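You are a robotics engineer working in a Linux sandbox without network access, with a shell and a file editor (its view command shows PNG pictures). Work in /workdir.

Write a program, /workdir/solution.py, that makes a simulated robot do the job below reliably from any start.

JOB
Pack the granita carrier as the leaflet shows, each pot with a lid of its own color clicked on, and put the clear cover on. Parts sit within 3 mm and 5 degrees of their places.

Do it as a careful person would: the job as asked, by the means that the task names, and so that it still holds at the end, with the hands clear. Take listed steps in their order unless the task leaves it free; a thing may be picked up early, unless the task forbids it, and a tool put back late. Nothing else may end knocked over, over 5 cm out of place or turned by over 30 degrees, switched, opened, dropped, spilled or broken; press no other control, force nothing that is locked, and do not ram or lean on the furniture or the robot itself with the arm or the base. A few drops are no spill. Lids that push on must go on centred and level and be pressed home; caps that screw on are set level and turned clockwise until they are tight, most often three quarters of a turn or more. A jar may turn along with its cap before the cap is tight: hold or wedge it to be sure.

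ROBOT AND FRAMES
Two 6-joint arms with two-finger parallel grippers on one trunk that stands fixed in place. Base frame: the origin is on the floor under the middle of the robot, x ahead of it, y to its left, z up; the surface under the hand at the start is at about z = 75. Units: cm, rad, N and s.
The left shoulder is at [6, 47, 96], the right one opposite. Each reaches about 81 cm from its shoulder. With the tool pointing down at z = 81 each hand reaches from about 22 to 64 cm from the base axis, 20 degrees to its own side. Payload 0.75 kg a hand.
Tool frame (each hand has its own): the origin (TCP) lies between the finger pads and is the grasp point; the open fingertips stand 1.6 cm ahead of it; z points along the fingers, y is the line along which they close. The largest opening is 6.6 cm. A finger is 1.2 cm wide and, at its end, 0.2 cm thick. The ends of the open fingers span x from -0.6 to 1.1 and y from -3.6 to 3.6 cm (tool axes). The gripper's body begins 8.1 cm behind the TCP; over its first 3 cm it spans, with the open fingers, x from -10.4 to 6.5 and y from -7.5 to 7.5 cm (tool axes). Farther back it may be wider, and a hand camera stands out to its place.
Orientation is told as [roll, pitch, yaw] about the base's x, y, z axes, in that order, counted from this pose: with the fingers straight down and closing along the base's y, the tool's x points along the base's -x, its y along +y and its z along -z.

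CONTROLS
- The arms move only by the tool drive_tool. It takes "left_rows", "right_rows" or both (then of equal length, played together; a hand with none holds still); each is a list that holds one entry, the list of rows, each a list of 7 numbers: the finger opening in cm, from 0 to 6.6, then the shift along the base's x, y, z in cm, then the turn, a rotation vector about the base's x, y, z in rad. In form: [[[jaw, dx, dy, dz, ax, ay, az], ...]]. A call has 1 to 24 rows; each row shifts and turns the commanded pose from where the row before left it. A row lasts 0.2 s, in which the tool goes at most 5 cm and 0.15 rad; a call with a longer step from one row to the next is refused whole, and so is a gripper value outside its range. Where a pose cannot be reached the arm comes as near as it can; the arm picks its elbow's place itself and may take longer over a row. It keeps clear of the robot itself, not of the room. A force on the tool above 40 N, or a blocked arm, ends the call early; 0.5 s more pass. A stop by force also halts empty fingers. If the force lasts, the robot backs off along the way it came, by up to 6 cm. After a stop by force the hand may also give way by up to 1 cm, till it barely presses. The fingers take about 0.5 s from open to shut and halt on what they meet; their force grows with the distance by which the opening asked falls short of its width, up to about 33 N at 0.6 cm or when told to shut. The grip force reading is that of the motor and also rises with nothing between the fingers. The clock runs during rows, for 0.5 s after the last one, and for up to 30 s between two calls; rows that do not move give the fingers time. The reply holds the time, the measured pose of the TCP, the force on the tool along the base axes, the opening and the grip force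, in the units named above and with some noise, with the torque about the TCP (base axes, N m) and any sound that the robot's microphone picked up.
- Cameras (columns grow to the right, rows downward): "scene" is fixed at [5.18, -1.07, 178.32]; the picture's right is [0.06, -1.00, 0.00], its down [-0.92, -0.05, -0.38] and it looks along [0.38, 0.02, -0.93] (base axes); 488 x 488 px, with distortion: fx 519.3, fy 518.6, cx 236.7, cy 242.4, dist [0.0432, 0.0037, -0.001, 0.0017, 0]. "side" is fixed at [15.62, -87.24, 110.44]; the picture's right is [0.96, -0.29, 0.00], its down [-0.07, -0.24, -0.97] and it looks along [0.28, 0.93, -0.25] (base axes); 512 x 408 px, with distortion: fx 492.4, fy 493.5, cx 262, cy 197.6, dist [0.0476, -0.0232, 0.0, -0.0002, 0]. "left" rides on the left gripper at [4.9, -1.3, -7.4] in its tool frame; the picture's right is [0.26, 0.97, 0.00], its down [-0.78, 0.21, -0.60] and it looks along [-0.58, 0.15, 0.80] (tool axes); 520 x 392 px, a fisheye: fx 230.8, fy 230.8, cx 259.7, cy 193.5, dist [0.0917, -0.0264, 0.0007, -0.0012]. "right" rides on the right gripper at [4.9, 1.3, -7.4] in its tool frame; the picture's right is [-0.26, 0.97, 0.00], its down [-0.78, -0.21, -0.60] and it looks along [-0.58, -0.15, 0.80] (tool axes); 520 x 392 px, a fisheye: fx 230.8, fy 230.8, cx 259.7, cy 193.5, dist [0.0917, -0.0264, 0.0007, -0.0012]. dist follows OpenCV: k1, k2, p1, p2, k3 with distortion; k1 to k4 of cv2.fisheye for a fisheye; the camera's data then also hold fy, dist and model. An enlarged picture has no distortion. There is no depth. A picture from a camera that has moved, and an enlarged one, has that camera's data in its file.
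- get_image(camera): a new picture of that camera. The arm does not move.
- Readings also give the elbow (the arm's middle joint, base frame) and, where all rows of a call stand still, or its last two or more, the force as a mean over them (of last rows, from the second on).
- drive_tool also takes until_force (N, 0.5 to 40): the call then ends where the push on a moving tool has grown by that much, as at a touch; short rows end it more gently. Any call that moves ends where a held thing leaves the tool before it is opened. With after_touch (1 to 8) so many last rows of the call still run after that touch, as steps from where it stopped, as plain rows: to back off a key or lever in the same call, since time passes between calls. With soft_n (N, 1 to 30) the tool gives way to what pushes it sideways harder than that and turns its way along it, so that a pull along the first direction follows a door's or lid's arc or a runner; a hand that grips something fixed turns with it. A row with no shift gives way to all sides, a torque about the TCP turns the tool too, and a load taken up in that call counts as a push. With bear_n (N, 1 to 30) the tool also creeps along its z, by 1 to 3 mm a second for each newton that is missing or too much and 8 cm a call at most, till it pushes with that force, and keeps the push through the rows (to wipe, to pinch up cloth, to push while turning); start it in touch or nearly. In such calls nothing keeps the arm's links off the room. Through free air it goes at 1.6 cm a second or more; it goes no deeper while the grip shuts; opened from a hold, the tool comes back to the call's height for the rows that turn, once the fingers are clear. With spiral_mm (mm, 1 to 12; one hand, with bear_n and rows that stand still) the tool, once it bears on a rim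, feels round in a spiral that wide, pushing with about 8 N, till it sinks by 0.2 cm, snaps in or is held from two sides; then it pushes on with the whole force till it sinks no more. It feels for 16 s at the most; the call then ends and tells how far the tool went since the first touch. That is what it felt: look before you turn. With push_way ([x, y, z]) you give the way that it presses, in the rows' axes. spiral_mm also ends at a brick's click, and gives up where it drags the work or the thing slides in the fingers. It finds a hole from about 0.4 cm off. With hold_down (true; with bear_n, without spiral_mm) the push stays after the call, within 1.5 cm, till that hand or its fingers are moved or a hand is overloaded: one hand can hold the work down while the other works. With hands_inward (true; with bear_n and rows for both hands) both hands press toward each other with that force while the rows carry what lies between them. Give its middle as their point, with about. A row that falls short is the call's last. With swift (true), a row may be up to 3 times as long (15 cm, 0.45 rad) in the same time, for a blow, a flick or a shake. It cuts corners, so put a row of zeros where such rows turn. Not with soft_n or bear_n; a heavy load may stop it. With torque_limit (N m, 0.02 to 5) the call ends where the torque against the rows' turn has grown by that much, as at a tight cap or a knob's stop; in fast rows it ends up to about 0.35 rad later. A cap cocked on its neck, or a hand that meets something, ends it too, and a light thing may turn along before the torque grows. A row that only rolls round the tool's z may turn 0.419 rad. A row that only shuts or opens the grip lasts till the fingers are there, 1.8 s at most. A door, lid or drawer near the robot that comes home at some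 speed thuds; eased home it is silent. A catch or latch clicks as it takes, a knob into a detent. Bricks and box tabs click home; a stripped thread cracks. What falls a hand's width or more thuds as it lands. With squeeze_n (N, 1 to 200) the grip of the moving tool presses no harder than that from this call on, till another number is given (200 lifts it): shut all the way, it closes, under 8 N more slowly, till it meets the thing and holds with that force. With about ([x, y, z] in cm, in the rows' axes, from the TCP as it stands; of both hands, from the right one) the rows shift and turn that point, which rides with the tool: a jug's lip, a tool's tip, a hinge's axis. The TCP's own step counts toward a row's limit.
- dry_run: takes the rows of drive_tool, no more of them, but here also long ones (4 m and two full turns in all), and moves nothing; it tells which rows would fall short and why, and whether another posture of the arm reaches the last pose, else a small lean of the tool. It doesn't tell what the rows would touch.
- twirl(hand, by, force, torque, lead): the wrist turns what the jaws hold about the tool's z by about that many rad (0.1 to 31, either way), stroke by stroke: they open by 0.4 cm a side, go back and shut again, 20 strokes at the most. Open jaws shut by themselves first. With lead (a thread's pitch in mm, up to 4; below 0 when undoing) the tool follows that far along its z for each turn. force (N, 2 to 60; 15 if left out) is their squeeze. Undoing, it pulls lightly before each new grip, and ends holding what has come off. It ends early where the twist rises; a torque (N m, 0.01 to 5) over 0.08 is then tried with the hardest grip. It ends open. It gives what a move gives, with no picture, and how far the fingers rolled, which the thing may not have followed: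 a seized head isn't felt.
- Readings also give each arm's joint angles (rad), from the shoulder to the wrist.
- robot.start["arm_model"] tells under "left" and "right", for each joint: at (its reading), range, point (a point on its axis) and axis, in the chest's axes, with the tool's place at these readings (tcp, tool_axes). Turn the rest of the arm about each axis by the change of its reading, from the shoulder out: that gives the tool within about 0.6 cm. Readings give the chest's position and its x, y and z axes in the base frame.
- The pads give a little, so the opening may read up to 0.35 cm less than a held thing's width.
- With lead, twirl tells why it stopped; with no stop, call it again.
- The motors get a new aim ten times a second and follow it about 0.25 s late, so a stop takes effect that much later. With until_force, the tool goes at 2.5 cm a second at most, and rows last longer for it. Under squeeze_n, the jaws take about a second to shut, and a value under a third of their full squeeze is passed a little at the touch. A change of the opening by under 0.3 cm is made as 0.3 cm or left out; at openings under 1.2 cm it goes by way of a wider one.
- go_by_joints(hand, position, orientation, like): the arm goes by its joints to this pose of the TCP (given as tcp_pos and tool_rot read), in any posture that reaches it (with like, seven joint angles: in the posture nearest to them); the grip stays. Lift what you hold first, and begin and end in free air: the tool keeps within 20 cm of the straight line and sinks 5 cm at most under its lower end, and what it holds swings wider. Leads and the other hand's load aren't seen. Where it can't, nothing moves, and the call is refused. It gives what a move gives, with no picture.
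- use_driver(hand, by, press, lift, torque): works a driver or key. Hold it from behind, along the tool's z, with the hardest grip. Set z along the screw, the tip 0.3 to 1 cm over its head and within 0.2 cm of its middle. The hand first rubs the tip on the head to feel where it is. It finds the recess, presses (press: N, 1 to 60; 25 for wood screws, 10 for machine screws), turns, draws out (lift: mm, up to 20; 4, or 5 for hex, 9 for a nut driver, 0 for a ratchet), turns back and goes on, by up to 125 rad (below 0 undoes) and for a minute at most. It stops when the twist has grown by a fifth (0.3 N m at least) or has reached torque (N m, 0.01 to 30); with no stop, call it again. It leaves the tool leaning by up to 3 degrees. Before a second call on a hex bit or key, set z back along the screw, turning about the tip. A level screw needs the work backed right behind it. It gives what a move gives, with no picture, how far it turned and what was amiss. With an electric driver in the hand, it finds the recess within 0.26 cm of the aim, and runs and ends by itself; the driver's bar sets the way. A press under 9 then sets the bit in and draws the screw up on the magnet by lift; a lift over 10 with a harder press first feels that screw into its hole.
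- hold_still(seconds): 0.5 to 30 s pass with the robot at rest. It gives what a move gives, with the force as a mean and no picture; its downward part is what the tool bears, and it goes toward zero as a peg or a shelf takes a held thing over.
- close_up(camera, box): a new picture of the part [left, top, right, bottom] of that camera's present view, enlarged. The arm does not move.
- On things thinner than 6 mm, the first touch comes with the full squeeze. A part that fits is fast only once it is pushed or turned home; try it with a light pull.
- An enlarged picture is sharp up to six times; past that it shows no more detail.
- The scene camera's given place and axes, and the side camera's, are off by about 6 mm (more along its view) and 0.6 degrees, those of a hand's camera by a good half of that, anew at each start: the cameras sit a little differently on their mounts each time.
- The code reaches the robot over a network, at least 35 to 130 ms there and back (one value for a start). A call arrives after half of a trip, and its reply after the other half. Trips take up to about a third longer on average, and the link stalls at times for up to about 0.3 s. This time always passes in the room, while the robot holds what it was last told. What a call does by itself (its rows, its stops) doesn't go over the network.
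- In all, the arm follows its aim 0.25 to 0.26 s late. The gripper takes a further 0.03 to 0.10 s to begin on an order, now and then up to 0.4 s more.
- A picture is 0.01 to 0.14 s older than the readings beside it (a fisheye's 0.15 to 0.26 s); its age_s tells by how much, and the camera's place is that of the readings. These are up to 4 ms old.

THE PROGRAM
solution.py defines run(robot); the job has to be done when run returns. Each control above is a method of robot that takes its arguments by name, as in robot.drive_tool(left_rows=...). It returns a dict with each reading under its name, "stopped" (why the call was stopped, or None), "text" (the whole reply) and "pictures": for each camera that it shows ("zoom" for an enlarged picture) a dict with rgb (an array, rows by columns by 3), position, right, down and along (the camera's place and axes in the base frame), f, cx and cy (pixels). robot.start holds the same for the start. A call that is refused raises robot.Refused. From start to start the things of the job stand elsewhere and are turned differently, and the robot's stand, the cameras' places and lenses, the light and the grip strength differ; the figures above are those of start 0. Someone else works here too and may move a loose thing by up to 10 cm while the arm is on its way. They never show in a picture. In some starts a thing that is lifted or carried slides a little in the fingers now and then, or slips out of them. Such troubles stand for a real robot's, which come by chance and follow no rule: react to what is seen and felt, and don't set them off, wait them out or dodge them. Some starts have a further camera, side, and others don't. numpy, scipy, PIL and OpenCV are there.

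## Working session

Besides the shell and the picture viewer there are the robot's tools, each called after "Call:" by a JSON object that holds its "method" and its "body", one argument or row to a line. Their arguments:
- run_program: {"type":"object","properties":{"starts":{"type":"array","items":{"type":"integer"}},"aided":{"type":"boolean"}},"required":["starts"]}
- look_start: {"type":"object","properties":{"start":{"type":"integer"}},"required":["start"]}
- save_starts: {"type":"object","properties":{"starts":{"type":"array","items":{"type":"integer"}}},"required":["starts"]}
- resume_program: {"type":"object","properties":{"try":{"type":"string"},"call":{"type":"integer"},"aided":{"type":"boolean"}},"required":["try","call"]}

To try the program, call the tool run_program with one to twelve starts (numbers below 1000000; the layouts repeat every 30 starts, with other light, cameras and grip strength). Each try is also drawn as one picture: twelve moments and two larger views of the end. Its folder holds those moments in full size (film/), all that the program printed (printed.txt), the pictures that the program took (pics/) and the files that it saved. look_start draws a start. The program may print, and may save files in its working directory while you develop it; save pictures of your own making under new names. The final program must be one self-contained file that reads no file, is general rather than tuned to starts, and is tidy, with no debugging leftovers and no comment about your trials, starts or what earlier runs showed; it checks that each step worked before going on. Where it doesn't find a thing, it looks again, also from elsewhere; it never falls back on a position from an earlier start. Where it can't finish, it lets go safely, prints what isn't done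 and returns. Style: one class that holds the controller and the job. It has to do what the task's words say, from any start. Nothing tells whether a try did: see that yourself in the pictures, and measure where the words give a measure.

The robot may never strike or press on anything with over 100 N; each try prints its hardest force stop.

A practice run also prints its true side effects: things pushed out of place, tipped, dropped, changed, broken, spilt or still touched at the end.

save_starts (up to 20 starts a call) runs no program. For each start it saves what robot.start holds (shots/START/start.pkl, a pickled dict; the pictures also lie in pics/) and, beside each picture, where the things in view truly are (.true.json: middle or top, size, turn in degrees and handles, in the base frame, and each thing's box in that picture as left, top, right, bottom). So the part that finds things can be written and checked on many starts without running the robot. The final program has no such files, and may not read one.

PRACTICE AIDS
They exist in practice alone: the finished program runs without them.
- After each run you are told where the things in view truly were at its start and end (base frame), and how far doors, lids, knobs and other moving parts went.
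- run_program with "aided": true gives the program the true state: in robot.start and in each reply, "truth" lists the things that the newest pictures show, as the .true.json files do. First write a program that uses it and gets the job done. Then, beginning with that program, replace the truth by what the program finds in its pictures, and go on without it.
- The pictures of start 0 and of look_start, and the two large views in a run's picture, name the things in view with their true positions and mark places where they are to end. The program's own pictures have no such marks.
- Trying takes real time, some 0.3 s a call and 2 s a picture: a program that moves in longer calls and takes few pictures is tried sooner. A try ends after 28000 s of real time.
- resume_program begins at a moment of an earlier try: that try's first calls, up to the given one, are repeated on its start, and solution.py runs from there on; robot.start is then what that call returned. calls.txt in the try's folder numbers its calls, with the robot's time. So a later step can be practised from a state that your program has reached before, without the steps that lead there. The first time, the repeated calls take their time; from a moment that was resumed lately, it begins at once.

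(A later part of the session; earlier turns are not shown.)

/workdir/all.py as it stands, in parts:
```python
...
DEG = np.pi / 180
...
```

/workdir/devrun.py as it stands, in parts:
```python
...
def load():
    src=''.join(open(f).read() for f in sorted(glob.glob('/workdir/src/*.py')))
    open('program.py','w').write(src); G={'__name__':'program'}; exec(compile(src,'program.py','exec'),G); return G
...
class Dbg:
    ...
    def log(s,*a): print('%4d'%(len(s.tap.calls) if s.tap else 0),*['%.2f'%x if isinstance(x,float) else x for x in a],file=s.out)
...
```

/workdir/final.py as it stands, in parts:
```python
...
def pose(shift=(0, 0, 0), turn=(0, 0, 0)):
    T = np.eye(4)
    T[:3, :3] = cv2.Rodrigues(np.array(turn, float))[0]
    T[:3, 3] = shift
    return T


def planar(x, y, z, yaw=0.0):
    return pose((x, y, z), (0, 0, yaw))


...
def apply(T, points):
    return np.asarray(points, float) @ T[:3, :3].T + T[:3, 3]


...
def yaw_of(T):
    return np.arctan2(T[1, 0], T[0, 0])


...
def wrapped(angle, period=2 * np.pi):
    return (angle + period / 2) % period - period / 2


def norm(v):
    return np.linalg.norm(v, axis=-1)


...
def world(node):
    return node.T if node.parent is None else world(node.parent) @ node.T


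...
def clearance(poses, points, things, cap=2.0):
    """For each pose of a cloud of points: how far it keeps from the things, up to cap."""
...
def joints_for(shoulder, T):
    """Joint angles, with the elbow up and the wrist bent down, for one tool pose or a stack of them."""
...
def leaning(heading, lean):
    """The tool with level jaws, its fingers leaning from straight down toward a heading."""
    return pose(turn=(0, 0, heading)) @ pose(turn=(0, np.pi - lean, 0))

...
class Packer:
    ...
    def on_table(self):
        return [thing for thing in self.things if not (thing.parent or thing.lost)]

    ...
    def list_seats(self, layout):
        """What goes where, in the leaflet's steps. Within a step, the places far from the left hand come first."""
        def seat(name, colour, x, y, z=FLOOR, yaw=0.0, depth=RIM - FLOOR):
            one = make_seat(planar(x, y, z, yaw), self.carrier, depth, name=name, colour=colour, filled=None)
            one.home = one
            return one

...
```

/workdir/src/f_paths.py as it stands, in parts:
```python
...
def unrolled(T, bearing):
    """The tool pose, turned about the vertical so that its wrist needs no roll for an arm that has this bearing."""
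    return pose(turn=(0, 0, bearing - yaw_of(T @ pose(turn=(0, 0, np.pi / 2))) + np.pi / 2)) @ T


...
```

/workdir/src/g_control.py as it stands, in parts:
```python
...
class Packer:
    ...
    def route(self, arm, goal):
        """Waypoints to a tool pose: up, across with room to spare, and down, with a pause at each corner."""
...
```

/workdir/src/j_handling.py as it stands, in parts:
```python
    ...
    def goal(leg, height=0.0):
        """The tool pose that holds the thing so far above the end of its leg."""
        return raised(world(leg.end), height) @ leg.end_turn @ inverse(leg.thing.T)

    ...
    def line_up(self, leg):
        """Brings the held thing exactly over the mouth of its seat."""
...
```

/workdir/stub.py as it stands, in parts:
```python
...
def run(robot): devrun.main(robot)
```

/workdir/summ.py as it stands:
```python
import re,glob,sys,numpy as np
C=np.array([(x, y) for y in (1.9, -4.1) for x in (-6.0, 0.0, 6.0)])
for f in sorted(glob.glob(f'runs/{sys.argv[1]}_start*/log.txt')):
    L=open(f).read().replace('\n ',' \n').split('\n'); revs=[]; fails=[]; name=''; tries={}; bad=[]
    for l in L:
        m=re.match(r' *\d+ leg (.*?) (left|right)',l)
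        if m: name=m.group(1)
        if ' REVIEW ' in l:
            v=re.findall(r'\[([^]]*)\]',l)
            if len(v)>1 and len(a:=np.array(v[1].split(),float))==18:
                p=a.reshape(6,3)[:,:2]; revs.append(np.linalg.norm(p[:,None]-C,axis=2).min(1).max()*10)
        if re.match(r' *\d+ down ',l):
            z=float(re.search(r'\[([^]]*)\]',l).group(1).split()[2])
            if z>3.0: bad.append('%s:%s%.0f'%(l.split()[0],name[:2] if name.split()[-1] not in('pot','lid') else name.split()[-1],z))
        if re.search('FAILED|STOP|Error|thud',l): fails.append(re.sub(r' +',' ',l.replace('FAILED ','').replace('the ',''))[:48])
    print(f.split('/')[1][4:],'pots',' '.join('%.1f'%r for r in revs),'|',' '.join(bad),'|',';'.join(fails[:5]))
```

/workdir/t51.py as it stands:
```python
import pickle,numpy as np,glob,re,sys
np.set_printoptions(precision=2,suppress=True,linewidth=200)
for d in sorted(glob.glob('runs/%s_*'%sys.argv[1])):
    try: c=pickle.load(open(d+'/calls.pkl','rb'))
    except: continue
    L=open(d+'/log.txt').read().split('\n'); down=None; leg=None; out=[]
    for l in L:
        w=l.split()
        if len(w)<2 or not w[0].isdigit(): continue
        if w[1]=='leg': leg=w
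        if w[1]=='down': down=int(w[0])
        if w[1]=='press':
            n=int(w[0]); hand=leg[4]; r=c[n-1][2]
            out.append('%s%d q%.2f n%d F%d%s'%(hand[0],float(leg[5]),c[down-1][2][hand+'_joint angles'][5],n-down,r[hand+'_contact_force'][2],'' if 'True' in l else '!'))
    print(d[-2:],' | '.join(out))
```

Call:
{"method": "run_program", "body": {
  "starts": [97,98,99,100,101,102,103,104,105,106,107,108]
}}

```text
start 97: the program ran to its end; ended at 1577 s after 997 calls; force stops 0; side effects: none; picture: runs/046_start97/film.png
truly, at the start (base frame, cm): carrier base middle [49.0, -15.4, 77.1], turned -91.0 degrees; long divider middle [36.9, -13.0, 77.8], turned -90.0 degrees; short divider middle [32.1, -6.4, 77.8], turned -90.0 degrees; freezer pack middle [27.3, -19.7, 78.1], turned 84.0 degrees; short divider middle [32.1, -19.6, 77.8], turned -90.0 degrees; freezer pack middle [54.2, -32.8, 78.1], turned -2.0 degrees; spoon packet middle [39.6, -32.6, 77.8], turned -9.0 degrees; granita pot middle [50.2, 13.7, 77.7], turned -115.0 degrees; granita pot middle [58.7, 6.9, 77.7], turned -127.0 degrees; granita pot middle [76.4, 25.3, 77.7], turned 163.0 degrees; granita pot middle [48.8, 5.4, 77.7], turned -88.0 degrees; granita pot middle [47.8, 23.8, 77.7], turned -79.0 degrees; granita pot middle [67.0, 13.1, 77.7], turned 63.0 degrees; carrier cover middle [42.7, -46.7, 79.3], turned 4.0 degrees; pot lid middle [40.5, 23.5, 75.8], turned -90.0 degrees; pot lid middle [32.8, 6.2, 75.8], turned -103.0 degrees
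truly, at the end (base frame, cm): carrier base middle [49.0, -15.4, 77.1], turned -91.0 degrees; long divider middle [47.9, -15.4, 77.6], turned -91.0 degrees; short divider middle [47.8, -18.4, 77.6], turned 179.0 degrees; freezer pack middle [48.2, -5.1, 79.1], turned -1.0 degrees; short divider middle [48.0, -12.4, 77.6], turned 179.0 degrees; freezer pack middle [47.7, -25.5, 79.1], turned -2.0 degrees; spoon packet middle [55.0, -15.6, 78.8], turned 89.0 degrees; granita pot middle [51.1, -9.4, 78.7], turned -146.0 degrees; granita pot middle [44.7, -21.3, 78.7], turned 151.0 degrees; granita pot middle [45.0, -9.3, 78.7], turned -98.0 degrees; granita pot middle [50.7, -21.4, 78.7], turned -179.0 degrees; granita pot middle [45.0, -15.4, 78.7], turned 171.0 degrees; granita pot middle [51.0, -15.5, 78.7], turned 1.0 degrees; carrier cover middle [49.0, -15.3, 82.5], turned 88.0 degrees; pot lid middle [51.1, -9.4, 81.7], turned -122.0 degrees; pot lid middle [44.7, -21.3, 81.7], turned 146.0 degrees

start 98: the program ran to its end; ended at 1437 s after 956 calls; force stops 0; side effects: none; picture: runs/046_start98/film.png
truly, at the start (base frame, cm): carrier base middle [52.2, 2.2, 77.1], turned -93.0 degrees; long divider middle [39.4, -0.8, 77.8], turned -90.0 degrees; short divider middle [34.6, 5.8, 77.8], turned -90.0 degrees; freezer pack middle [34.2, -18.1, 78.1], turned 173.0 degrees; short divider middle [34.6, -7.4, 77.8], turned -90.0 degrees; freezer pack middle [56.6, -15.2, 78.1], turned -13.0 degrees; spoon packet middle [28.7, -30.5, 77.8], turned -95.0 degrees; granita pot middle [64.5, 43.9, 77.7], turned -135.0 degrees; granita pot middle [60.0, 21.2, 77.7], turned -86.0 degrees; granita pot middle [68.3, 31.2, 77.7],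 turned -10.0 degrees; granita pot middle [50.9, 20.1, 77.7], turned -92.0 degrees; granita pot middle [56.0, 42.6, 77.7], turned -90.0 degrees; granita pot middle [48.0, 31.9, 77.7], turned 84.0 degrees; carrier cover middle [52.2, -30.5, 79.3], turned -4.0 degrees; pot lid middle [41.0, 35.6, 75.8], turned -92.0 degrees; pot lid middle [31.7, 19.7, 75.8], turned -77.0 degrees
truly, at the end (base frame, cm): carrier base middle [52.2, 2.2, 77.1], turned -93.0 degrees; long divider middle [51.1, 2.3, 77.6], turned -93.0 degrees; short divider middle [50.9, -0.7, 77.6], turned 177.0 degrees; freezer pack middle [51.8, 12.5, 79.1], turned -3.0 degrees; short divider middle [51.3, 5.2, 77.6], turned -3.0 degrees; freezer pack middle [50.7, -7.8, 79.1], turned -3.0 degrees; spoon packet middle [58.2, 1.8, 78.8], turned 87.0 degrees; granita pot middle [54.3, 8.0, 78.7], turned -177.0 degrees; granita pot middle [54.0, 2.1, 78.7], turned -79.0 degrees; granita pot middle [53.7, -3.8, 78.7], turned -22.0 degrees; granita pot middle [48.4, 8.4, 78.7], turned -135.0 degrees; granita pot middle [48.2, 2.5, 78.7], turned -93.0 degrees; granita pot middle [47.8, -3.6, 78.7], turned 27.0 degrees; carrier cover middle [52.3, 2.2, 82.5], turned 87.0 degrees; pot lid middle [48.2, 2.5, 81.7], turned -54.0 degrees; pot lid middle [54.0, 2.1, 81.7], turned -11.0 degrees

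start 99: the program ran to its end; ended at 1636 s after 1030 calls; force stops 0; side effects: none; picture: runs/046_start99/film.png
truly, at the start (base frame, cm): carrier base middle [53.9, -14.9, 77.1], turned -99.0 degrees; long divider middle [36.3, -14.8, 77.8], turned -91.0 degrees; short divider middle [31.7, -8.1, 77.8], turned -91.0 degrees; freezer pack middle [38.6, -33.7, 78.1], turned 5.0 degrees; short divider middle [31.4, -21.3, 77.8], turned -91.0 degrees; freezer pack middle [53.8, -33.9, 78.1], turned 4.0 degrees; spoon packet middle [27.3, -39.2, 77.8], turned 92.0 degrees; granita pot middle [49.1, 20.0, 77.7], turned 156.0 degrees; granita pot middle [57.9, 8.5, 77.7], turned -176.0 degrees; granita pot middle [57.2, 18.1, 77.7], turned -96.0 degrees; granita pot middle [49.6, 5.1, 77.7], turned -37.0 degrees; granita pot middle [56.7, 25.1, 77.7], turned -87.0 degrees; granita pot middle [65.1, 22.8, 77.7], turned -54.0 degrees; carrier cover middle [47.6, -46.3, 79.3], turned -6.0 degrees; pot lid middle [41.0, 22.4, 75.8], turned -92.0 degrees; pot lid middle [33.3, 4.1, 75.8], turned -94.0 degrees
truly, at the end (base frame, cm): carrier base middle [53.9, -14.9, 77.1], turned -99.0 degrees; long divider middle [52.8, -14.7, 77.6], turned -99.0 degrees; short divider middle [52.4, -17.6, 77.6], turned 171.0 degrees; freezer pack middle [54.6, -4.6, 79.1], turned 171.0 degrees; short divider middle [53.4, -11.7, 77.6], turned 171.0 degrees; freezer pack middle [51.4, -24.8, 79.1], turned -9.0 degrees; spoon packet middle [59.9, -15.8, 78.8], turned 81.0 degrees; granita pot middle [49.8, -14.3, 78.7], turned 147.0 degrees; granita pot middle [49.0, -20.3, 78.7], turned 76.0 degrees; granita pot middle [50.8, -8.4, 78.7], turned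 -113.0 degrees; granita pot middle [54.9, -21.1, 78.7], turned -107.0 degrees; granita pot middle [56.8, -9.2, 78.7], turned -115.0 degrees; granita pot middle [55.8, -15.3, 78.7], turned -113.0 degrees; carrier cover middle [54.0, -14.8, 82.5], turned 81.0 degrees; pot lid middle [49.8, -14.3, 81.7], turned -142.0 degrees; pot lid middle [55.8, -15.3, 81.7], turned -103.0 degrees

start 100: the program ran to its end; ended at 1610 s after 1039 calls; force stops 0; side effects: none; picture: runs/046_start100/film.png
truly, at the start (base frame, cm): carrier base middle [52.7, -13.8, 77.1], turned -82.0 degrees; long divider middle [38.3, -14.3, 77.8], turned -89.0 degrees; short divider middle [33.4, -7.7, 77.8], turned -89.0 degrees; freezer pack middle [41.9, -33.2, 78.1], turned 3.0 degrees; short divider middle [33.6, -20.9, 77.8], turned -89.0 degrees; freezer pack middle [54.7, -31.9, 78.1], turned -15.0 degrees; spoon packet middle [29.0, -39.5, 77.8], turned -78.0 degrees; granita pot middle [42.3, 6.9, 77.7], turned 30.0 degrees; granita pot middle [61.9, 4.9, 77.7], turned -77.0 degrees; granita pot middle [71.5, 11.4, 77.7], turned 96.0 degrees; granita pot middle [50.6, 5.7, 77.7], turned -73.0 degrees; granita pot middle [68.5, 27.4, 77.7], turned 130.0 degrees; granita pot middle [60.9, 16.1, 77.7], turned 92.0 degrees; carrier cover middle [49.1, -46.2, 79.3], turned 1.0 degrees; pot lid middle [42.9, 25.7, 75.8], turned 111.0 degrees; pot lid middle [34.5, 3.7, 75.8], turned -91.0 degrees
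truly, at the end (base frame, cm): carrier base middle [52.6, -13.9, 77.1], turned -82.0 degrees; long divider middle [51.5, -14.0, 77.6], turned -82.0 degrees; short divider middle [51.9, -17.0, 77.6], turned -172.0 degrees; freezer pack middle [53.1, -24.0, 79.1], turned 8.0 degrees; short divider middle [51.1, -11.0, 77.6], turned -172.0 degrees; freezer pack middle [50.1, -3.9, 79.1], turned 8.0 degrees; spoon packet middle [58.5, -13.0, 78.8], turned 98.0 degrees; granita pot middle [48.5, -14.4, 78.7], turned -63.0 degrees; granita pot middle [54.6, -13.7, 78.7], turned -139.0 degrees; granita pot middle [47.6, -8.6, 78.7], turned 45.0 degrees; granita pot middle [55.4, -19.5, 78.7], turned -133.0 degrees; granita pot middle [53.6, -7.7, 78.7], turned 139.0 degrees; granita pot middle [49.5, -20.3, 78.7], turned -88.0 degrees; carrier cover middle [52.6, -13.8, 82.5], turned 98.0 degrees; pot lid middle [53.6, -7.7, 81.7], turned 69.0 degrees; pot lid middle [49.5, -20.3, 81.7], turned 167.0 degrees

start 101: the program ran to its end; ended at 1236 s after 815 calls; force stops 0; side effects: none; picture: runs/046_start101/film.png
truly, at the start (base frame, cm): carrier base middle [51.8, -2.0, 77.1], turned -96.0 degrees; long divider middle [36.8, -1.8, 77.8], turned -89.0 degrees; short divider middle [31.9, 4.7, 77.8], turned -89.0 degrees; freezer pack middle [40.7, -23.5, 78.1], turned 15.0 degrees; short divider middle [32.1, -8.5, 77.8], turned -89.0 degrees; freezer pack middle [58.9, -22.8, 78.1], turned 21.0 degrees; spoon packet middle [29.2, -39.0, 77.8], turned 87.0 degrees; granita pot middle [50.4, 27.8, 77.7], turned -103.0 degrees; granita pot middle [59.8, 17.6, 77.7], turned -115.0 degrees; granita pot middle [57.7, 37.9, 77.7],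 turned 44.0 degrees; granita pot middle [51.2, 16.5, 77.7], turned -77.0 degrees; granita pot middle [49.9, 34.5, 77.7], turned -2.0 degrees; granita pot middle [62.2, 28.9, 77.7], turned -104.0 degrees; carrier cover middle [45.7, -37.1, 79.3], turned -2.0 degrees; pot lid middle [43.2, 38.9, 75.8], turned -90.0 degrees; pot lid middle [31.7, 16.5, 75.8], turned -79.0 degrees
truly, at the end (base frame, cm): carrier base middle [51.8, -2.0, 77.1], turned -96.0 degrees; long divider middle [50.7, -1.9, 77.6], turned -96.0 degrees; short divider middle [50.5, -4.8, 77.6], turned 174.0 degrees; freezer pack middle [52.0, 8.3, 79.1], turned 175.0 degrees; short divider middle [51.0, 1.1, 77.6], turned -6.0 degrees; freezer pack middle [49.8, -12.0, 79.1], turned -6.0 degrees; spoon packet middle [57.8, -2.7, 78.8], turned 85.0 degrees; granita pot middle [54.3, 3.8, 78.7], turned -107.0 degrees; granita pot middle [53.7, -2.2, 78.7], turned -90.0 degrees; granita pot middle [53.0, -8.2, 78.7], turned 80.0 degrees; granita pot middle [48.3, 4.5, 78.7], turned -112.0 degrees; granita pot middle [47.8, -1.6, 78.7], turned 23.0 degrees; granita pot middle [47.1, -7.5, 78.7], turned -98.0 degrees; carrier cover middle [51.9, -1.9, 82.5], turned -96.0 degrees; pot lid middle [47.8, -1.6, 81.7], turned -65.0 degrees; pot lid middle [53.7, -2.2, 81.7], turned -14.0 degrees

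start 102: the program ran to its end; ended at 1542 s after 1013 calls; force stops 0; side effects: none; picture: runs/046_start102/film.png
truly, at the start (base frame, cm): carrier base middle [56.5, -3.8, 77.1], turned -86.0 degrees; long divider middle [37.6, -5.4, 77.8], turned -90.0 degrees; short divider middle [32.8, 1.2, 77.8], turned -90.0 degrees; freezer pack middle [48.8, -21.9, 78.1], turned -155.0 degrees; short divider middle [32.7, -12.0, 77.8], turned -90.0 degrees; freezer pack middle [66.2, -22.1, 78.1], turned -24.0 degrees; spoon packet middle [34.7, -36.7, 77.8], turned 109.0 degrees; granita pot middle [53.3, 25.2, 77.7], turned -113.0 degrees; granita pot middle [65.2, 14.7, 77.7], turned 24.0 degrees; granita pot middle [66.6, 39.5, 77.7], turned -120.0 degrees; granita pot middle [56.5, 15.6, 77.7], turned -99.0 degrees; granita pot middle [57.7, 35.9, 77.7], turned -110.0 degrees; granita pot middle [73.9, 27.6, 77.7], turned -169.0 degrees; carrier cover middle [51.7, -36.1, 79.3], turned 0.0 degrees; pot lid middle [49.6, 34.9, 75.8], turned -73.0 degrees; pot lid middle [34.9, 14.5, 75.8], turned -95.0 degrees
truly, at the end (base frame, cm): carrier base middle [56.5, -3.8, 77.1], turned -86.0 degrees; long divider middle [55.5, -3.9, 77.6], turned -86.0 degrees; short divider middle [55.7, -6.9, 77.6], turned -176.0 degrees; freezer pack middle [56.3, -14.0, 79.1], turned -176.0 degrees; short divider middle [55.3, -0.9, 77.6], turned -176.0 degrees; freezer pack middle [54.9, 6.2, 79.1], turned -176.0 degrees; spoon packet middle [62.6, -3.6, 78.8], turned -86.0 degrees; granita pot middle [58.0, 2.4, 78.7], turned -120.0 degrees; granita pot middle [52.9, -10.2, 78.7], turned 88.0 degrees; granita pot middle [52.1, 1.8, 78.7],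 turned -165.0 degrees; granita pot middle [58.8, -9.7, 78.7], turned -55.0 degrees; granita pot middle [52.5, -4.1, 78.7], turned -86.0 degrees; granita pot middle [58.5, -3.8, 78.7], turned 153.0 degrees; carrier cover middle [56.6, -3.8, 82.5], turned 94.0 degrees; pot lid middle [52.5, -4.1, 81.7], turned -38.0 degrees; pot lid middle [52.9, -10.2, 81.7], turned -102.0 degrees

start 103: the program ran to its end; ended at 1880 s after 1198 calls; force stops 0; side effects: none; picture: runs/046_start103/film.png
truly, at the start (base frame, cm): carrier base middle [51.3, -3.9, 77.1], turned -94.0 degrees; long divider middle [36.7, -2.2, 77.8], turned -90.0 degrees; short divider middle [31.8, 4.4, 77.8], turned -90.0 degrees; freezer pack middle [36.0, -25.8, 78.1], turned 62.0 degrees; short divider middle [31.9, -8.8, 77.8], turned -90.0 degrees; freezer pack middle [59.9, -24.5, 78.1], turned 175.0 degrees; spoon packet middle [33.5, -40.6, 77.8], turned -82.0 degrees; granita pot middle [50.7, 26.9, 77.7], turned 87.0 degrees; granita pot middle [60.1, 28.8, 77.7], turned 127.0 degrees; granita pot middle [63.3, 38.9, 77.7], turned 11.0 degrees; granita pot middle [53.2, 15.4, 77.7], turned -79.0 degrees; granita pot middle [54.1, 39.8, 77.7], turned -118.0 degrees; granita pot middle [61.0, 16.4, 77.7], turned 57.0 degrees; carrier cover middle [55.4, -37.1, 79.3], turned 3.0 degrees; pot lid middle [39.2, 37.6, 75.8], turned 30.0 degrees; pot lid middle [31.8, 17.2, 75.8], turned 82.0 degrees
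truly, at the end (base frame, cm): carrier base middle [53.4, -8.9, 77.1], turned -94.0 degrees; long divider middle [52.4, -8.8, 77.6], turned -94.0 degrees; short divider middle [52.2, -11.8, 77.6], turned 176.0 degrees; freezer pack middle [51.8, -19.0, 79.1], turned -4.0 degrees; short divider middle [52.6, -5.9, 77.6], turned 176.0 degrees; freezer pack middle [52.9, 1.4, 79.1], turned 177.0 degrees; spoon packet middle [59.5, -9.2, 78.8], turned -94.0 degrees; granita pot middle [55.8, -3.1, 78.7], turned 84.0 degrees; granita pot middle [48.9, -14.6, 78.7], turned 11.0 degrees; granita pot middle [55.0, -15.1, 78.7], turned -3.0 degrees; granita pot middle [49.8, -2.6, 78.7], turned -173.0 degrees; granita pot middle [49.4, -8.6, 78.7], turned 140.0 degrees; granita pot middle [55.3, -9.0, 78.7], turned 84.0 degrees; carrier cover middle [53.6, -8.8, 82.5], turned 86.0 degrees; pot lid middle [49.4, -8.6, 81.7], turned -102.0 degrees; pot lid middle [48.9, -14.6, 81.7], turned -12.0 degrees

start 104: the program ran to its end; ended at 1376 s after 922 calls; force stops 0; side effects: none; picture: runs/046_start104/film.png
truly, at the start (base frame, cm): carrier base middle [51.0, -3.0, 77.1], turned -90.0 degrees; long divider middle [36.7, -6.3, 77.8], turned -90.0 degrees; short divider middle [31.9, 0.3, 77.8], turned -90.0 degrees; freezer pack middle [27.4, -20.9, 78.1], turned 91.0 degrees; short divider middle [31.9, -12.9, 77.8], turned -90.0 degrees; freezer pack middle [55.0, -19.1, 78.1], turned 180.0 degrees; spoon packet middle [28.7, -35.7, 77.8], turned 59.0 degrees; granita pot middle [48.5, 21.5, 77.7], turned -94.0 degrees; granita pot middle [58.2, 15.5, 77.7], turned -107.0 degrees; granita pot middle [71.4, 21.5, 77.7], turned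 -35.0 degrees; granita pot middle [49.7, 14.2, 77.7], turned -111.0 degrees; granita pot middle [54.8, 37.6, 77.7], turned -100.0 degrees; granita pot middle [51.7, 28.8, 77.7], turned -68.0 degrees; carrier cover middle [48.6, -31.9, 79.3], turned 3.0 degrees; pot lid middle [67.8, 31.2, 75.8], turned -159.0 degrees; pot lid middle [36.9, 11.9, 75.8], turned -106.0 degrees
truly, at the end (base frame, cm): carrier base middle [51.0, -3.0, 77.1], turned -90.0 degrees; long divider middle [49.9, -3.0, 77.6], turned -90.0 degrees; short divider middle [50.0, -6.0, 77.6], turned 180.0 degrees; freezer pack middle [50.0, 7.1, 79.1], turned -180.0 degrees; short divider middle [49.9, -0.1, 77.6], turned 0.0 degrees; freezer pack middle [50.0, -13.2, 79.1], turned -180.0 degrees; spoon packet middle [57.0, -3.1, 78.8], turned -90.0 degrees; granita pot middle [52.8, 3.1, 78.7], turned 176.0 degrees; granita pot middle [52.9, -3.0, 78.7], turned -96.0 degrees; granita pot middle [46.9, 3.0, 78.7], turned -24.0 degrees; granita pot middle [52.9, -8.9, 78.7], turned -131.0 degrees; granita pot middle [46.9, -3.0, 78.7], turned -170.0 degrees; granita pot middle [46.8, -9.0, 78.7], turned -148.0 degrees; carrier cover middle [51.1, -3.0, 82.5], turned 90.0 degrees; pot lid middle [46.9, -3.0, 81.7], turned 152.0 degrees; pot lid middle [46.8, -9.0, 81.7], turned -37.0 degrees

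start 105: the program ran to its end; ended at 1748 s after 1118 calls; force stops 0; side effects: none; picture: runs/046_start105/film.png
truly, at the start (base frame, cm): carrier base middle [53.9, -5.4, 77.1], turned -94.0 degrees; long divider middle [37.3, -4.7, 77.8], turned -99.0 degrees; short divider middle [33.7, 2.6, 77.8], turned -99.0 degrees; freezer pack middle [43.1, -23.0, 78.1], turned -3.0 degrees; short divider middle [31.5, -10.5, 77.8], turned -99.0 degrees; freezer pack middle [58.4, -22.1, 78.1], turned 3.0 degrees; spoon packet middle [29.6, -32.0, 77.8], turned -109.0 degrees; granita pot middle [70.4, 31.5, 77.7], turned -17.0 degrees; granita pot middle [60.5, 18.4, 77.7], turned -172.0 degrees; granita pot middle [60.9, 32.2, 77.7], turned -141.0 degrees; granita pot middle [53.2, 12.1, 77.7], turned -84.0 degrees; granita pot middle [40.6, 24.0, 77.7], turned -50.0 degrees; granita pot middle [58.0, 25.0, 77.7], turned -90.0 degrees; carrier cover middle [48.0, -36.5, 79.3], turned 168.0 degrees; pot lid middle [39.1, 40.2, 75.8], turned 0.0 degrees; pot lid middle [32.6, 18.5, 75.8], turned 10.0 degrees
truly, at the end (base frame, cm): carrier base middle [53.9, -5.4, 77.1], turned -94.0 degrees; long divider middle [52.8, -5.3, 77.6], turned -94.0 degrees; short divider middle [52.6, -8.3, 77.6], turned 176.0 degrees; freezer pack middle [53.8, 4.8, 79.1], turned -4.0 degrees; short divider middle [53.1, -2.3, 77.6], turned -4.0 degrees; freezer pack middle [52.1, -15.5, 79.1], turned -5.0 degrees; spoon packet middle [59.9, -5.8, 78.8], turned 86.0 degrees; granita pot middle [49.9, -5.0, 78.7], turned -62.0 degrees; granita pot middle [49.4, -11.0, 78.7], turned 104.0 degrees; granita pot middle [50.3, 0.9, 78.7], turned 123.0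 degrees; granita pot middle [55.4, -11.5, 78.7], turned -59.0 degrees; granita pot middle [56.3, 0.4, 78.7], turned -124.0 degrees; granita pot middle [55.9, -5.5, 78.7], turned -175.0 degrees; carrier cover middle [54.0, -5.4, 82.5], turned 85.0 degrees; pot lid middle [49.9, -5.0, 81.7], turned 46.0 degrees; pot lid middle [49.4, -11.0, 81.7], turned -105.0 degrees

start 106: the program ran to its end; ended at 1720 s after 1075 calls; force stops 0; side effects: none; picture: runs/046_start106/film.png
truly, at the start (base frame, cm): carrier base middle [57.9, -8.9, 77.1], turned -89.0 degrees; long divider middle [42.9, -8.5, 77.8], turned -91.0 degrees; short divider middle [38.2, -1.8, 77.8], turned -91.0 degrees; freezer pack middle [37.9, -26.7, 78.1], turned -25.0 degrees; short divider middle [37.9, -15.0, 77.8], turned -91.0 degrees; freezer pack middle [62.2, -28.2, 78.1], turned 4.0 degrees; spoon packet middle [35.3, -38.3, 77.8], turned -97.0 degrees; granita pot middle [54.5, 21.9, 77.7], turned 117.0 degrees; granita pot middle [60.9, 9.6, 77.7], turned -136.0 degrees; granita pot middle [70.2, 31.9, 77.7], turned -36.0 degrees; granita pot middle [69.3, 19.7, 77.7], turned -179.0 degrees; granita pot middle [59.9, 30.1, 77.7], turned -102.0 degrees; granita pot middle [52.9, 8.9, 77.7], turned -75.0 degrees; carrier cover middle [51.8, -41.6, 79.3], turned -4.0 degrees; pot lid middle [51.8, 34.6, 75.8], turned -67.0 degrees; pot lid middle [37.7, 11.6, 75.8], turned -94.0 degrees
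truly, at the end (base frame, cm): carrier base middle [57.9, -8.9, 77.1], turned -89.0 degrees; long divider middle [56.9, -8.9, 77.6], turned -89.0 degrees; short divider middle [57.0, -11.8, 77.6], turned -179.0 degrees; freezer pack middle [56.8, 1.3, 79.1], turned 1.0 degrees; short divider middle [56.8, -5.9, 77.6], turned -179.0 degrees; freezer pack middle [57.2, -19.0, 79.1], turned 1.0 degrees; spoon packet middle [64.0, -8.8, 78.8], turned -89.0 degrees; granita pot middle [59.7, -2.9, 78.7], turned 117.0 degrees; granita pot middle [59.8, -9.0, 78.7], turned 96.0 degrees; granita pot middle [59.9, -14.8, 78.7], turned 161.0 degrees; granita pot middle [53.7, -3.0, 78.7], turned 104.0 degrees; granita pot middle [53.9, -9.0, 78.7], turned -52.0 degrees; granita pot middle [54.2, -15.0, 78.7], turned 149.0 degrees; carrier cover middle [58.0, -8.8, 82.5], turned 91.0 degrees; pot lid middle [59.7, -2.9, 81.7], turned -75.0 degrees; pot lid middle [54.2, -15.0, 81.7], turned -173.0 degrees

start 107: the program ran to its end; ended at 1280 s after 873 calls; force stops 0; side effects: none; picture: runs/046_start107/film.png
truly, at the start (base frame, cm): carrier base middle [51.9, -0.6, 77.1], turned -94.0 degrees; long divider middle [36.3, -8.7, 77.8], turned -90.0 degrees; short divider middle [31.6, -2.1, 77.8], turned -90.0 degrees; freezer pack middle [27.3, -21.6, 78.1], turned -91.0 degrees; short divider middle [31.5, -15.3, 77.8], turned -90.0 degrees; freezer pack middle [68.0, -22.5, 78.1], turned 19.0 degrees; spoon packet middle [32.8, -38.3, 77.8], turned 126.0 degrees; granita pot middle [48.4, 24.9, 77.7], turned -38.0 degrees; granita pot middle [59.6, 17.7, 77.7], turned -93.0 degrees; granita pot middle [59.9, 37.6, 77.7], turned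 -144.0 degrees; granita pot middle [45.5, 17.0, 77.7], turned -90.0 degrees; granita pot middle [49.1, 37.3, 77.7], turned -30.0 degrees; granita pot middle [75.5, 32.2, 77.7], turned 7.0 degrees; carrier cover middle [53.4, -36.5, 79.3], turned -4.0 degrees; pot lid middle [62.8, 25.7, 75.8], turned 0.0 degrees; pot lid middle [33.3, 15.5, 75.8], turned -147.0 degrees
truly, at the end (base frame, cm): carrier base middle [51.9, -0.6, 77.1], turned -94.0 degrees; long divider middle [50.8, -0.5, 77.6], turned -93.0 degrees; short divider middle [50.6, -3.4, 77.6], turned 176.0 degrees; freezer pack middle [50.1, -10.6, 79.1], turned 176.0 degrees; short divider middle [51.0, 2.5, 77.6], turned -4.0 degrees; freezer pack middle [51.5, 9.6, 79.1], turned 177.0 degrees; spoon packet middle [57.8, -0.9, 78.8], turned -94.0 degrees; granita pot middle [54.2, 5.4, 78.7], turned -41.0 degrees; granita pot middle [53.9, -0.6, 78.7], turned -56.0 degrees; granita pot middle [53.4, -6.6, 78.7], turned -117.0 degrees; granita pot middle [48.2, 5.7, 78.7], turned -173.0 degrees; granita pot middle [47.7, -0.1, 78.7], turned -113.0 degrees; granita pot middle [47.3, -6.3, 78.7], turned -36.0 degrees; carrier cover middle [51.9, -0.5, 82.5], turned 87.0 degrees; pot lid middle [54.2, 5.4, 81.7], turned -42.0 degrees; pot lid middle [53.9, -0.6, 81.7], turned -69.0 degrees

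start 108: the program ran to its end; ended at 1481 s after 974 calls; force stops 0; side effects: none; picture: runs/046_start108/film.png
truly, at the start (base frame, cm): carrier base middle [49.2, -5.8, 77.1], turned 89.0 degrees; long divider middle [37.2, -1.2, 77.8], turned -88.0 degrees; short divider middle [32.2, 5.2, 77.8], turned -88.0 degrees; freezer pack middle [39.9, -21.3, 78.1], turned -2.0 degrees; short divider middle [32.7, -8.0, 77.8], turned -88.0 degrees; freezer pack middle [54.4, -22.0, 78.1], turned 3.0 degrees; spoon packet middle [28.4, -39.3, 77.8], turned -89.0 degrees; granita pot middle [49.5, 25.0, 77.7], turned -90.0 degrees; granita pot middle [61.6, 15.2, 77.7], turned -92.0 degrees; granita pot middle [57.0, 39.7, 77.7], turned 172.0 degrees; granita pot middle [52.5, 14.4, 77.7], turned -62.0 degrees; granita pot middle [47.2, 40.4, 77.7], turned 55.0 degrees; granita pot middle [62.7, 23.0, 77.7], turned -101.0 degrees; carrier cover middle [47.9, -35.6, 79.3], turned 8.0 degrees; pot lid middle [74.9, 24.7, 75.8], turned 166.0 degrees; pot lid middle [39.1, 34.4, 75.8], turned 100.0 degrees
truly, at the end (base frame, cm): carrier base middle [49.2, -5.8, 77.1], turned 89.0 degrees; long divider middle [50.3, -5.8, 77.6], turned -91.0 degrees; short divider middle [50.3, -8.8, 77.6], turned 179.0 degrees; freezer pack middle [50.3, 4.4, 79.1], turned -1.0 degrees; short divider middle [50.4, -2.8, 77.6], turned 179.0 degrees; freezer pack middle [50.1, -16.1, 79.1], turned -1.0 degrees; spoon packet middle [43.2, -5.8, 78.8], turned -91.0 degrees; granita pot middle [47.2, -11.7, 78.7], turned -20.0 degrees; granita pot middle [47.3, -5.8, 78.7], turned -45.0 degrees; granita pot middle [47.4, 0.1, 78.7], turned 172.0 degrees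; granita pot middle [53.2, -11.9, 78.7], turned -86.0 degrees; granita pot middle [53.2, -5.9, 78.7], turned 84.0 degrees; granita pot middle [53.4, 0.0, 78.7], turned -108.0 degrees; carrier cover middle [49.2, -5.8, 82.5], turned 89.0 degrees; pot lid middle [53.2, -5.9, 81.7], turned 145.0 degrees; pot lid middle [53.4, 0.0, 81.7], turned 143.0 degrees
```

```bash
cd /workdir && python3 summ.py 046 | cut -c1-260; python3 t51.py 046 | tail -15 | cut -c1-200
```

```text
start100 pots 1.2 1.4 | 190:sh12 210:sh28 | 356 STOP stopped in row 5 (right hand): held thi;357 spoon packet has slipped out 
start101 pots 1.4 0.9 |  | 
start102 pots 2.5 2.2 0.9 | 593:pot4 | 
start103 pots 1.4 0.8 | 267:sh8 477:sp36 965:lid5 |  67 carrier has moved ;275 short divider has turned in fingers 
start104 pots 1.2 1.4 |  | 402 red pot is not where it was 
start105 pots 1.2 1.8 1.0 |  | 575 green pot is not where it was 
start106 pots 4.5 1.5 |  | 
start107 pots 2.5 1.6 |  | 
start108 pots 2.0 1.6 1.5 |  | 467 STOP stopped in row 4 (left hand): held thin;467 left arm was stopped on its way: stopped in 
start97 pots 1.7 1.1 |  | 507 yellow pot is not where it was 
start98 pots 2.2 1.2 |  | 418 red pot is not where it was ;436 STOP stopped in row 6 (left hand): held thin;436 SOUND heard: thud ;436 left arm was stopped on its way: stopped in 
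start99 pots 5.4 1.5 |  | 
00 r30 q1.00 n7 F27 | r15 q1.07 n4 F23 | r30 q0.61 n7 F24 | r45 q1.26 n6 F27 | r22 q0.88 n9 F24 | l37 q0.62 n10 F20
01 l45 q0.40 n5 F14 | l37 q0.51 n10 F21 | l37 q0.53 n8 F19 | l30 q0.71 n9 F23 | l30 q0.57 n10 F21 | l22 q0.76 n8 F21
02 r30 q0.88 n13 F21 | r37 q0.67 n6 F25 | r37 q0.63 n11 F21 | l37 q0.60 n12 F22 | l45 q0.58 n9 F26 | l30 q0.73 n9 F22
03 r15 q1.03 n7 F23 | r37 q1.28 n5 F22 | r30 q0.61 n8 F20 | r30 q0.78 n11 F19 | l37 q0.51 n10 F22 | l30 q0.77 n9 F21
04 r22 q0.81 n9 F23 | l37 q0.66 n14 F18 | l37 q0.64 n12 F21 | l30 q0.71 n10 F21 | l30 q0.86 n9 F21 | l22 q0.85 n7 F21
05 r30 q0.67 n8 F24 | r30 q0.67 n9 F22 | r37 q1.35 n6 F22 | r37 q0.55 n11 F19 | l37 q0.65 n10 F18 | l30 q0.81 n10 F22
06 r45 q1.18 n9 F22 | r37 q1.23 n5 F21 | r30 q0.79 n12 F19 | r30 q0.60 n8 F21 | r45 q0.59 n9 F22 | l45 q0.58 n11 F17
07 r30 q0.72 n9 F19 | l37 q0.52 n11 F19 | l37 q0.51 n10 F20 | l22 q0.94 n11 F22 | l30 q0.53 n8 F19 | l22 q0.84 n7 F22
08 r15 q1.00 n7 F20 | l45 q0.64 n13 F16 | l37 q0.65 n15 F17 | l37 q0.64 n11 F21 | l30 q0.73 n10 F21 | l22 q0.84 n9 F19
97 r30 q1.25 n5 F23 | r22 q1.18 n5 F24 | r22 q0.73 n7 F23 | r45 q1.46 n5 F22 | r22 q0.81 n8 F23 | l37 q0.60 n11 F20
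98 l37 q0.71 n12 F19 | l30 q0.76 n13 F21 | l30 q0.74 n11 F21 | l22 q0.95 n10 F20 | l22 q0.76 n9 F21 | l15 q0.95 n7 F24
99 r30 q1.00 n5 F19 | r22 q0.76 n9 F23 | r30 q1.31 n5 F21 | r30 q0.62 n9 F21 | r15 q0.84 n8 F24 | r22 q0.75 n8 F23
```

```bash
cd /workdir && python3 - <<'E'
import glob,re,pickle,numpy as np
for f in sorted(glob.glob('runs/0*_start*/log.txt')):
    L=open(f).read().split('\n'); name=None; n=0; 
    if not L or 'PACK step 0 call 0' not in L[0]: continue
    for i,l in enumerate(L):
        m=re.match(r'\s*(\d+) leg (.*?) (left|right)',l)
        if m: name=m.group(2); hand=m.group(3)
        if ' gripped ' in l: n+=1; g=int(l.split()[0])
        if 'STOP' in l and 'held thin' in l:
            c=int(l.split()[0])
            try:
                calls=pickle.load(open(f[:-7]+'calls.pkl','rb')); r=calls[c-1][2]; z0=calls[g-1][2][hand+'_tcp_pos']; z=np.array(r[hand+'_tcp_pos'])-z0; t=r['time']-calls[g-1][2]['time']
            except Exception as e: z=t=None
            nxt=[x.split(None,1)[1][:48] for x in L[i:i+14] if 'seek' in x and name.split()[-1] in x][:1]
            print(f[5:17],name,'grip',n,'call',c,'+',c-g,None if z is None else z.round(1),None if t is None else round(t,1),'thud' if any('thud' in x for x in L[i:i+3]) else '',nxt)
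E
```

```text
028_start5/l yellow pot grip 15 call 581 + 1 [-0.1  0.1  3.7] 2.2  ['seek yellow pot 0.90 [36.98  9.95] 0.00']
030_start2/l red pot grip 11 call 438 + 1 [-0.   0.1  3.6] 2.3  ['seek red pot 0.92 [35.74 -0.15] 0.00']
030_start20/ freezer pack grip 4 call 248 + 1 [ 0.1 -0.1  3.4] 2.2  ['seek freezer pack 0.67 [ 54.49 -13.8 ] 173.39']
030_start24/ cover grip 25 call 971 + 2 [ 0.9  3.5 11. ] 3.9  ['seek cover 0.94 [ 49.44 -35.06] 176.81']
035_start25/ yellow pot grip 15 call 536 + 1 [0.1 0.  3.7] 2.6  ['seek yellow pot 0.83 [40.31  3.02] 0.00']
035_start28/ green pot grip 14 call 542 + 2 [ 1.9 -8.3 10.4] 4.5 thud ['seek green pot 0.94 [57.38 31.25] -0.00']
035_start33/ freezer pack grip 4 call 205 + 2 [-2.5  3.8  6.2] 3.3  ['seek freezer pack 0.86 [ 56.41 -14.05] 164.98']
038_start73/ red pot grip 9 call 412 + 1 [-0.  -0.1  3.5] 3.0  ['seek red pot False 0.92 [59.49 28.9 ] -0.00']
039_start65/ spoon packet grip 6 call 294 + 1 [0.1 0.1 3.5] 2.4  ['seek spoon packet False 0.86 [ 33.64 -42.03] 91.']
039_start65/ yellow pot grip 15 call 537 + 2 [-10.5  -9.    5.4] 4.9  ['seek yellow pot False 0.92 [54.88 26.86] -0.00']
039_start70/ cover grip 26 call 916 + 2 [-0.   0.1 10.7] 3.6  ['seek cover False 0.88 [ 47.38 -46.1 ] 177.44']
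039_start73/ green pot grip 14 call 591 + 1 [0.  0.  3.6] 3.1  ['seek green pot False 0.84 [52.51 15.23] 0.00']
043_start85/ red pot grip 9 call 436 + 1 [-0.1 -0.   3.4] 2.5  ['seek red pot False 0.93 [62.15 22.53] -0.00']
043_start86/ spoon packet grip 7 call 343 + 1 [0.1 0.  3.5] 2.3  ['seek spoon packet False 0.72 [ 30.31 -39.71] 130']
043_start93/ green pot grip 8 call 393 + 2 [-0.   0.1  4.3] 3.6  ['seek green pot False 0.79 [52.71 19.32] 0.00']
043_start94/ red pot grip 10 call 461 + 2 [-0.1  0.1 12.5] 4.1  ['seek red pot False 0.90 [64.33 27.83] -0.00']
046_start100 spoon packet grip 6 call 356 + 1 [-0.   0.1  3.4] 2.2  ['seek spoon packet False 0.94 [ 29.03 -39.88] 101']
046_start108 red pot grip 11 call 467 + 2 [ 0.2 -0.  12.4] 3.8  ['seek red pot False 0.94 [59.67 24.03] 0.00']
046_start98/ red pot grip 10 call 436 + 2 [ 0.4 -0.8 12.5] 4.3 thud ['seek red pot False 0.82 [54.21 36.55] -0.00']
```

```bash
cd /workdir && cat > lay.py <<'E'
from off import *
import re
def layouts():
    out={}
    for f in sorted(glob.glob('runs/04[36]_start*/log.txt')+glob.glob('runs/03[89]_start*/log.txt')):
        s=int(re.search(r'start(\d+)',f).group(1)); L=open(f).read()
        m=re.search(r'PACK step 0 call (\d+) t \d+\n *\d+ leg long',L)
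        if m: out[s%30]=(f.split('/')[1],int(m.group(1)))
    return out
if __name__=='__main__':
    rows={}
    LL=layouts(); print(len(LL))
    for k,(r,c) in sorted(LL.items()):
        P=load(r,c)
        for t in P.on_table():
            p=t.T[:2,3]; d=min(norm(p-a.shoulder[:2]) for a in P.arms)
            others=[o for o in P.on_table() if o is not t and o.name!='leaflet']
            rows.setdefault(t.name,[]).append([*p,d,wrapped(yaw_of(t.T),np.pi)/DEG,clearance(t.T,t.points,others,9.)[0],*(p-P.carrier.T[:2,3])])
    for k,v in rows.items(): print(k,'\n',np.percentile(v,[0,5,50,95,100],axis=0).T.round(1).tolist())
E
python3 lay.py
```

```text
30
carrier 
 [[49.0, 49.8, 52.9, 59.6, 60.2], [-15.4, -14.7, -4.9, 2.1, 2.2], [54.0, 56.8, 63.7, 67.2, 67.5], [-89.9, -88.8, 84.2, 89.6, 89.8], [1.5, 1.8, 2.5, 3.7, 4.0], [0.0, 0.0, 0.0, 0.0, 0.0], [0.0, 0.0, 0.0, 0.0, 0.0]]
rack 
 [[32.6, 33.6, 37.2, 42.9, 45.2], [-15.0, -13.6, -4.9, 2.1, 3.2], [44.5, 46.1, 53.1, 56.5, 58.9], [-90.0, -89.8, -76.8, 89.6, 90.0], [1.8, 1.9, 2.8, 4.1, 4.8], [-21.0, -19.3, -15.4, -12.4, -11.7], [-8.2, -5.9, 0.1, 5.2, 6.8]]
leaflet 
 [[64.9, 65.4, 68.7, 74.7, 75.8], [-21.6, -17.5, -3.9, 6.2, 6.9], [64.6, 68.0, 75.1, 81.2, 82.5], [-89.8, -89.7, -83.6, 88.4, 89.6], [1.6, 1.9, 3.6, 5.8, 6.2], [11.5, 11.9, 15.1, 18.5, 20.1], [-7.9, -6.3, 1.1, 10.1, 12.1]]
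freezer pack 
 [[27.3, 31.2, 50.1, 62.9, 68.9], [-35.3, -33.3, -21.9, -15.3, -9.7], [27.9, 34.9, 49.9, 61.0, 68.7], [-89.8, -86.7, -0.4, 26.9, 83.9], [1.5, 1.7, 2.5, 4.4, 5.2], [-27.8, -24.0, -4.0, 7.5, 16.4], [-30.1, -21.7, -17.8, -15.2, -4.5]]
cover 
 [[43.5, 45.7, 50.3, 60.1, 65.8], [-46.7, -46.3, -35.9, -30.4, -29.1], [37.5, 41.4, 45.5, 55.1, 60.0], [-13.4, -9.9, -0.6, 4.3, 9.3], [1.6, 1.8, 2.6, 4.0, 4.8], [-8.1, -7.3, -3.6, 3.8, 5.6], [-37.0, -36.0, -32.0, -29.0, -28.1]]
spoon packet 
 [[27.7, 28.6, 31.1, 39.6, 40.4], [-46.8, -43.6, -37.9, -24.3, -16.9], [23.1, 23.8, 28.0, 37.4, 37.7], [-89.6, -88.5, -65.6, 84.7, 88.4], [1.8, 1.8, 3.5, 6.3, 8.6], [-26.9, -25.6, -22.2, -18.3, -9.4], [-39.0, -37.6, -32.6, -19.3, -11.9]]
pot 
 [[41.3, 48.3, 58.0, 73.3, 78.0], [4.4, 9.1, 24.5, 40.0, 43.9], [41.0, 46.2, 57.8, 70.7, 74.4], [-1.2, -1.2, 0.1, 0.7, 0.7], [1.9, 2.5, 3.9, 9.0, 9.0], [-13.3, -5.3, 4.3, 20.5, 27.3], [17.4, 17.9, 29.0, 43.4, 48.6]]
lid 
 [[27.9, 29.7, 38.9, 51.9, 74.5], [3.8, 11.1, 25.4, 39.7, 43.7], [23.8, 27.3, 39.6, 54.0, 71.9], [-1.2, -1.2, 0.1, 0.7, 0.7], [2.0, 2.3, 3.6, 6.0, 7.4], [-27.1, -24.1, -14.7, -2.2, 25.5], [14.5, 17.5, 29.9, 43.9, 46.3]]
```

```bash
cd /workdir && cat > kin.py <<'E'
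"""planning on made-up layouts, without physics"""
from lay import *
class Kin(Packer):
    def set(s,arm,T):
        arm.tool.T=arm.reckoned=arm.aim=T; arm.q=joints_for(arm.shoulder,T)-arm.offsets; arm.fix=np.eye(4)
    def move(s,arm,w,speed=3,**k): s.set(arm,w[-1])
    def park(s,arm):
        if arm.parked: return
        T = unrolled(arm.tool.T, 0) if arm.held else leaning(-65 * DEG * arm.side, 45 * DEG)
        T[:3, 3] = (28.0, 52.0 * arm.side, 125.0) + HAND_LENGTH * T[:3, 2]
        s.route(arm,T); s.set(arm,T); arm.parked=True
    def locate(s,*a): pass
    watch=review=survey=observe=picture=locate
    def align(s,arm,goal,p): s.set(arm,goal)
    def descend(s,arm,goal,*a,**k): s.set(arm,goal); return 0.
    def set_jaw(s,arm,o,*a,**k): arm.jaw=float(np.clip(o,0,6.6))
    def grips(s,*a): return True
    def slide_in(s,leg):
        s.line_up(leg); s.set(leg.arm,s.goal(leg)); return True
    set_in=click_on=slide_in
    def centre(s,*a): pass
    def settle(s,arm,thing,seat): thing.T=seat.T.copy(); return True
    def note(s,*a):
        if a[0] in('leg','FAILED','draw'): s.log.append(a)
def free(P,t,T,gap_=1.8):
    old=t.T; t.T=T; others=[o for o in P.on_table() if o is not t]
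    ok=clearance(T,t.points,others,3.)[0]>gap_ and all(clearance(o.T,o.points,[t],3.)[0]>gap_-.3 for o in others if o.name!='leaflet')
    t.T=old; return ok
def make(seed):
    rng=np.random.default_rng(seed); LL=layouts(); P=load(*LL[seed%30]); P.__class__=Kin; P.log=[]; P.doubted=[]
    P.robot=Record(Refused=KeyError); c=P.carrier.T[:2,3]
    want=np.array([rng.uniform(49,60.5),rng.uniform(-16,3)]); d=np.clip(want-c,-6,6)
    for t in P.on_table(): t.T=pose((*d,0))@t.T
    def near(p): return min(norm(p-a.shoulder[:2]) for a in P.arms)
    c=P.carrier.T[:2,3]
    for t in list(rng.permutation(np.array(P.on_table(),object))):
        far=near(t.T[:2,3])>74.5 and t.name!='leaflet'
        if t.name=='leaflet' or not(far or t is P.carrier or rng.random()<.35): continue
        for _ in range(300):
            p=t.T[:2,3]; yaw=yaw_of(t.T)
            if t is P.carrier: yaw=(-90+rng.uniform(-11,11)+180*(rng.random()<.1))*DEG
            elif t.name=='rack': p=p+rng.uniform(-2,2,2); yaw=(-90+rng.uniform(-14,14))*DEG
            elif t.name=='cover': p=p+rng.uniform(-5,5,2); yaw=rng.uniform(-12,12)*DEG
            elif t.period: p=np.array([rng.uniform(27,69),c[1]+rng.uniform(-39,-5)]); yaw=rng.uniform(0,np.pi)
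            else: p=np.array([rng.uniform(28,78),c[1]+rng.uniform(14,48)])
            T=planar(*p,75,yaw)
            if near(p)<(69 if t.period else 74.5) and p[1]<45 and free(P,t,T,1.5 if t.period else 2.0): t.T=T; break
    feet = [apply(thing.T, thing.points[thing.points[:, 2] < 1]) for thing in P.on_table()]
    P.border = ConvexHull(np.vstack(feet)[:, :2]).equations
    cols=rng.permutation(2*FLAVOURS); P.steps=P.list_seats([str(x) for x in cols])
    return P
def draw(P,name):
    im=np.full((640,1000,3),255,np.uint8)
    for t in P.things:
        if t.lost: continue
        pts=apply(world(t),t.points); pts=pts[pts[:,2]<86]; uv=np.c_[500-pts[:,1]*8,740-pts[:,0]*8].astype(np.int32)
        cv2.polylines(im,[cv2.convexHull(uv)],True,tuple(int(x) for x in PAINT[t.paint][::-1]),2)
        cv2.putText(im,t.name[:3],tuple(int(x) for x in uv.mean(0)-(12,-4)),0,.45,(0,0,0))
    cv2.imwrite(name,im)
if __name__=='__main__':
    for seed in range(int(sys.argv[1]),int(sys.argv[2])):
        t0=time.time(); P=make(seed); c=P.carrier.T.copy()
        import io,contextlib
        with contextlib.redirect_stdout(io.StringIO()) as o: P.run()
        legs=[a for a in P.log if a[0]=='leg']
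        print(seed,'OK ' if P.done==7 else 'BAD',c[:2,3].round(0),round(yaw_of(c)/DEG),'legs',len(legs),'worst %.1f'%max([a[4] for a in legs]+[0]),'t%.0f'%(time.time()-t0),sorted({str(a[1])[:60] for a in P.log if a[0]!='leg'}),flush=True)
E
(timeout 500 python3 kin.py 0 2 > k0.txt 2>&1 &) ; timeout 500 python3 kin.py 2 4; cat k0.txt
```

```text
2 OK  [ 53. -10.] -84 legs 24 worst 11.5 t66 []
3 BAD [50. -4.] 91 legs 6 worst 12.1 t102 ['no hand can bring the spoon packet to its place']
0 OK  [ 56. -11.] -84 legs 29 worst 15.3 t96 []
1 OK  [55.  2.] -82 legs 22 worst 22.6 t61 []
```

```bash
cd /workdir && (python3 kin.py 4 34 > k0.txt 2>&1 &) ; python3 kin.py 34 64 > k1.txt 2>&1; sleep 60; cat k0.txt k1.txt
```

```text
Still running in the background as job /tmp/bash_jobs.1000/0cb193042841 (pid 12089).
```

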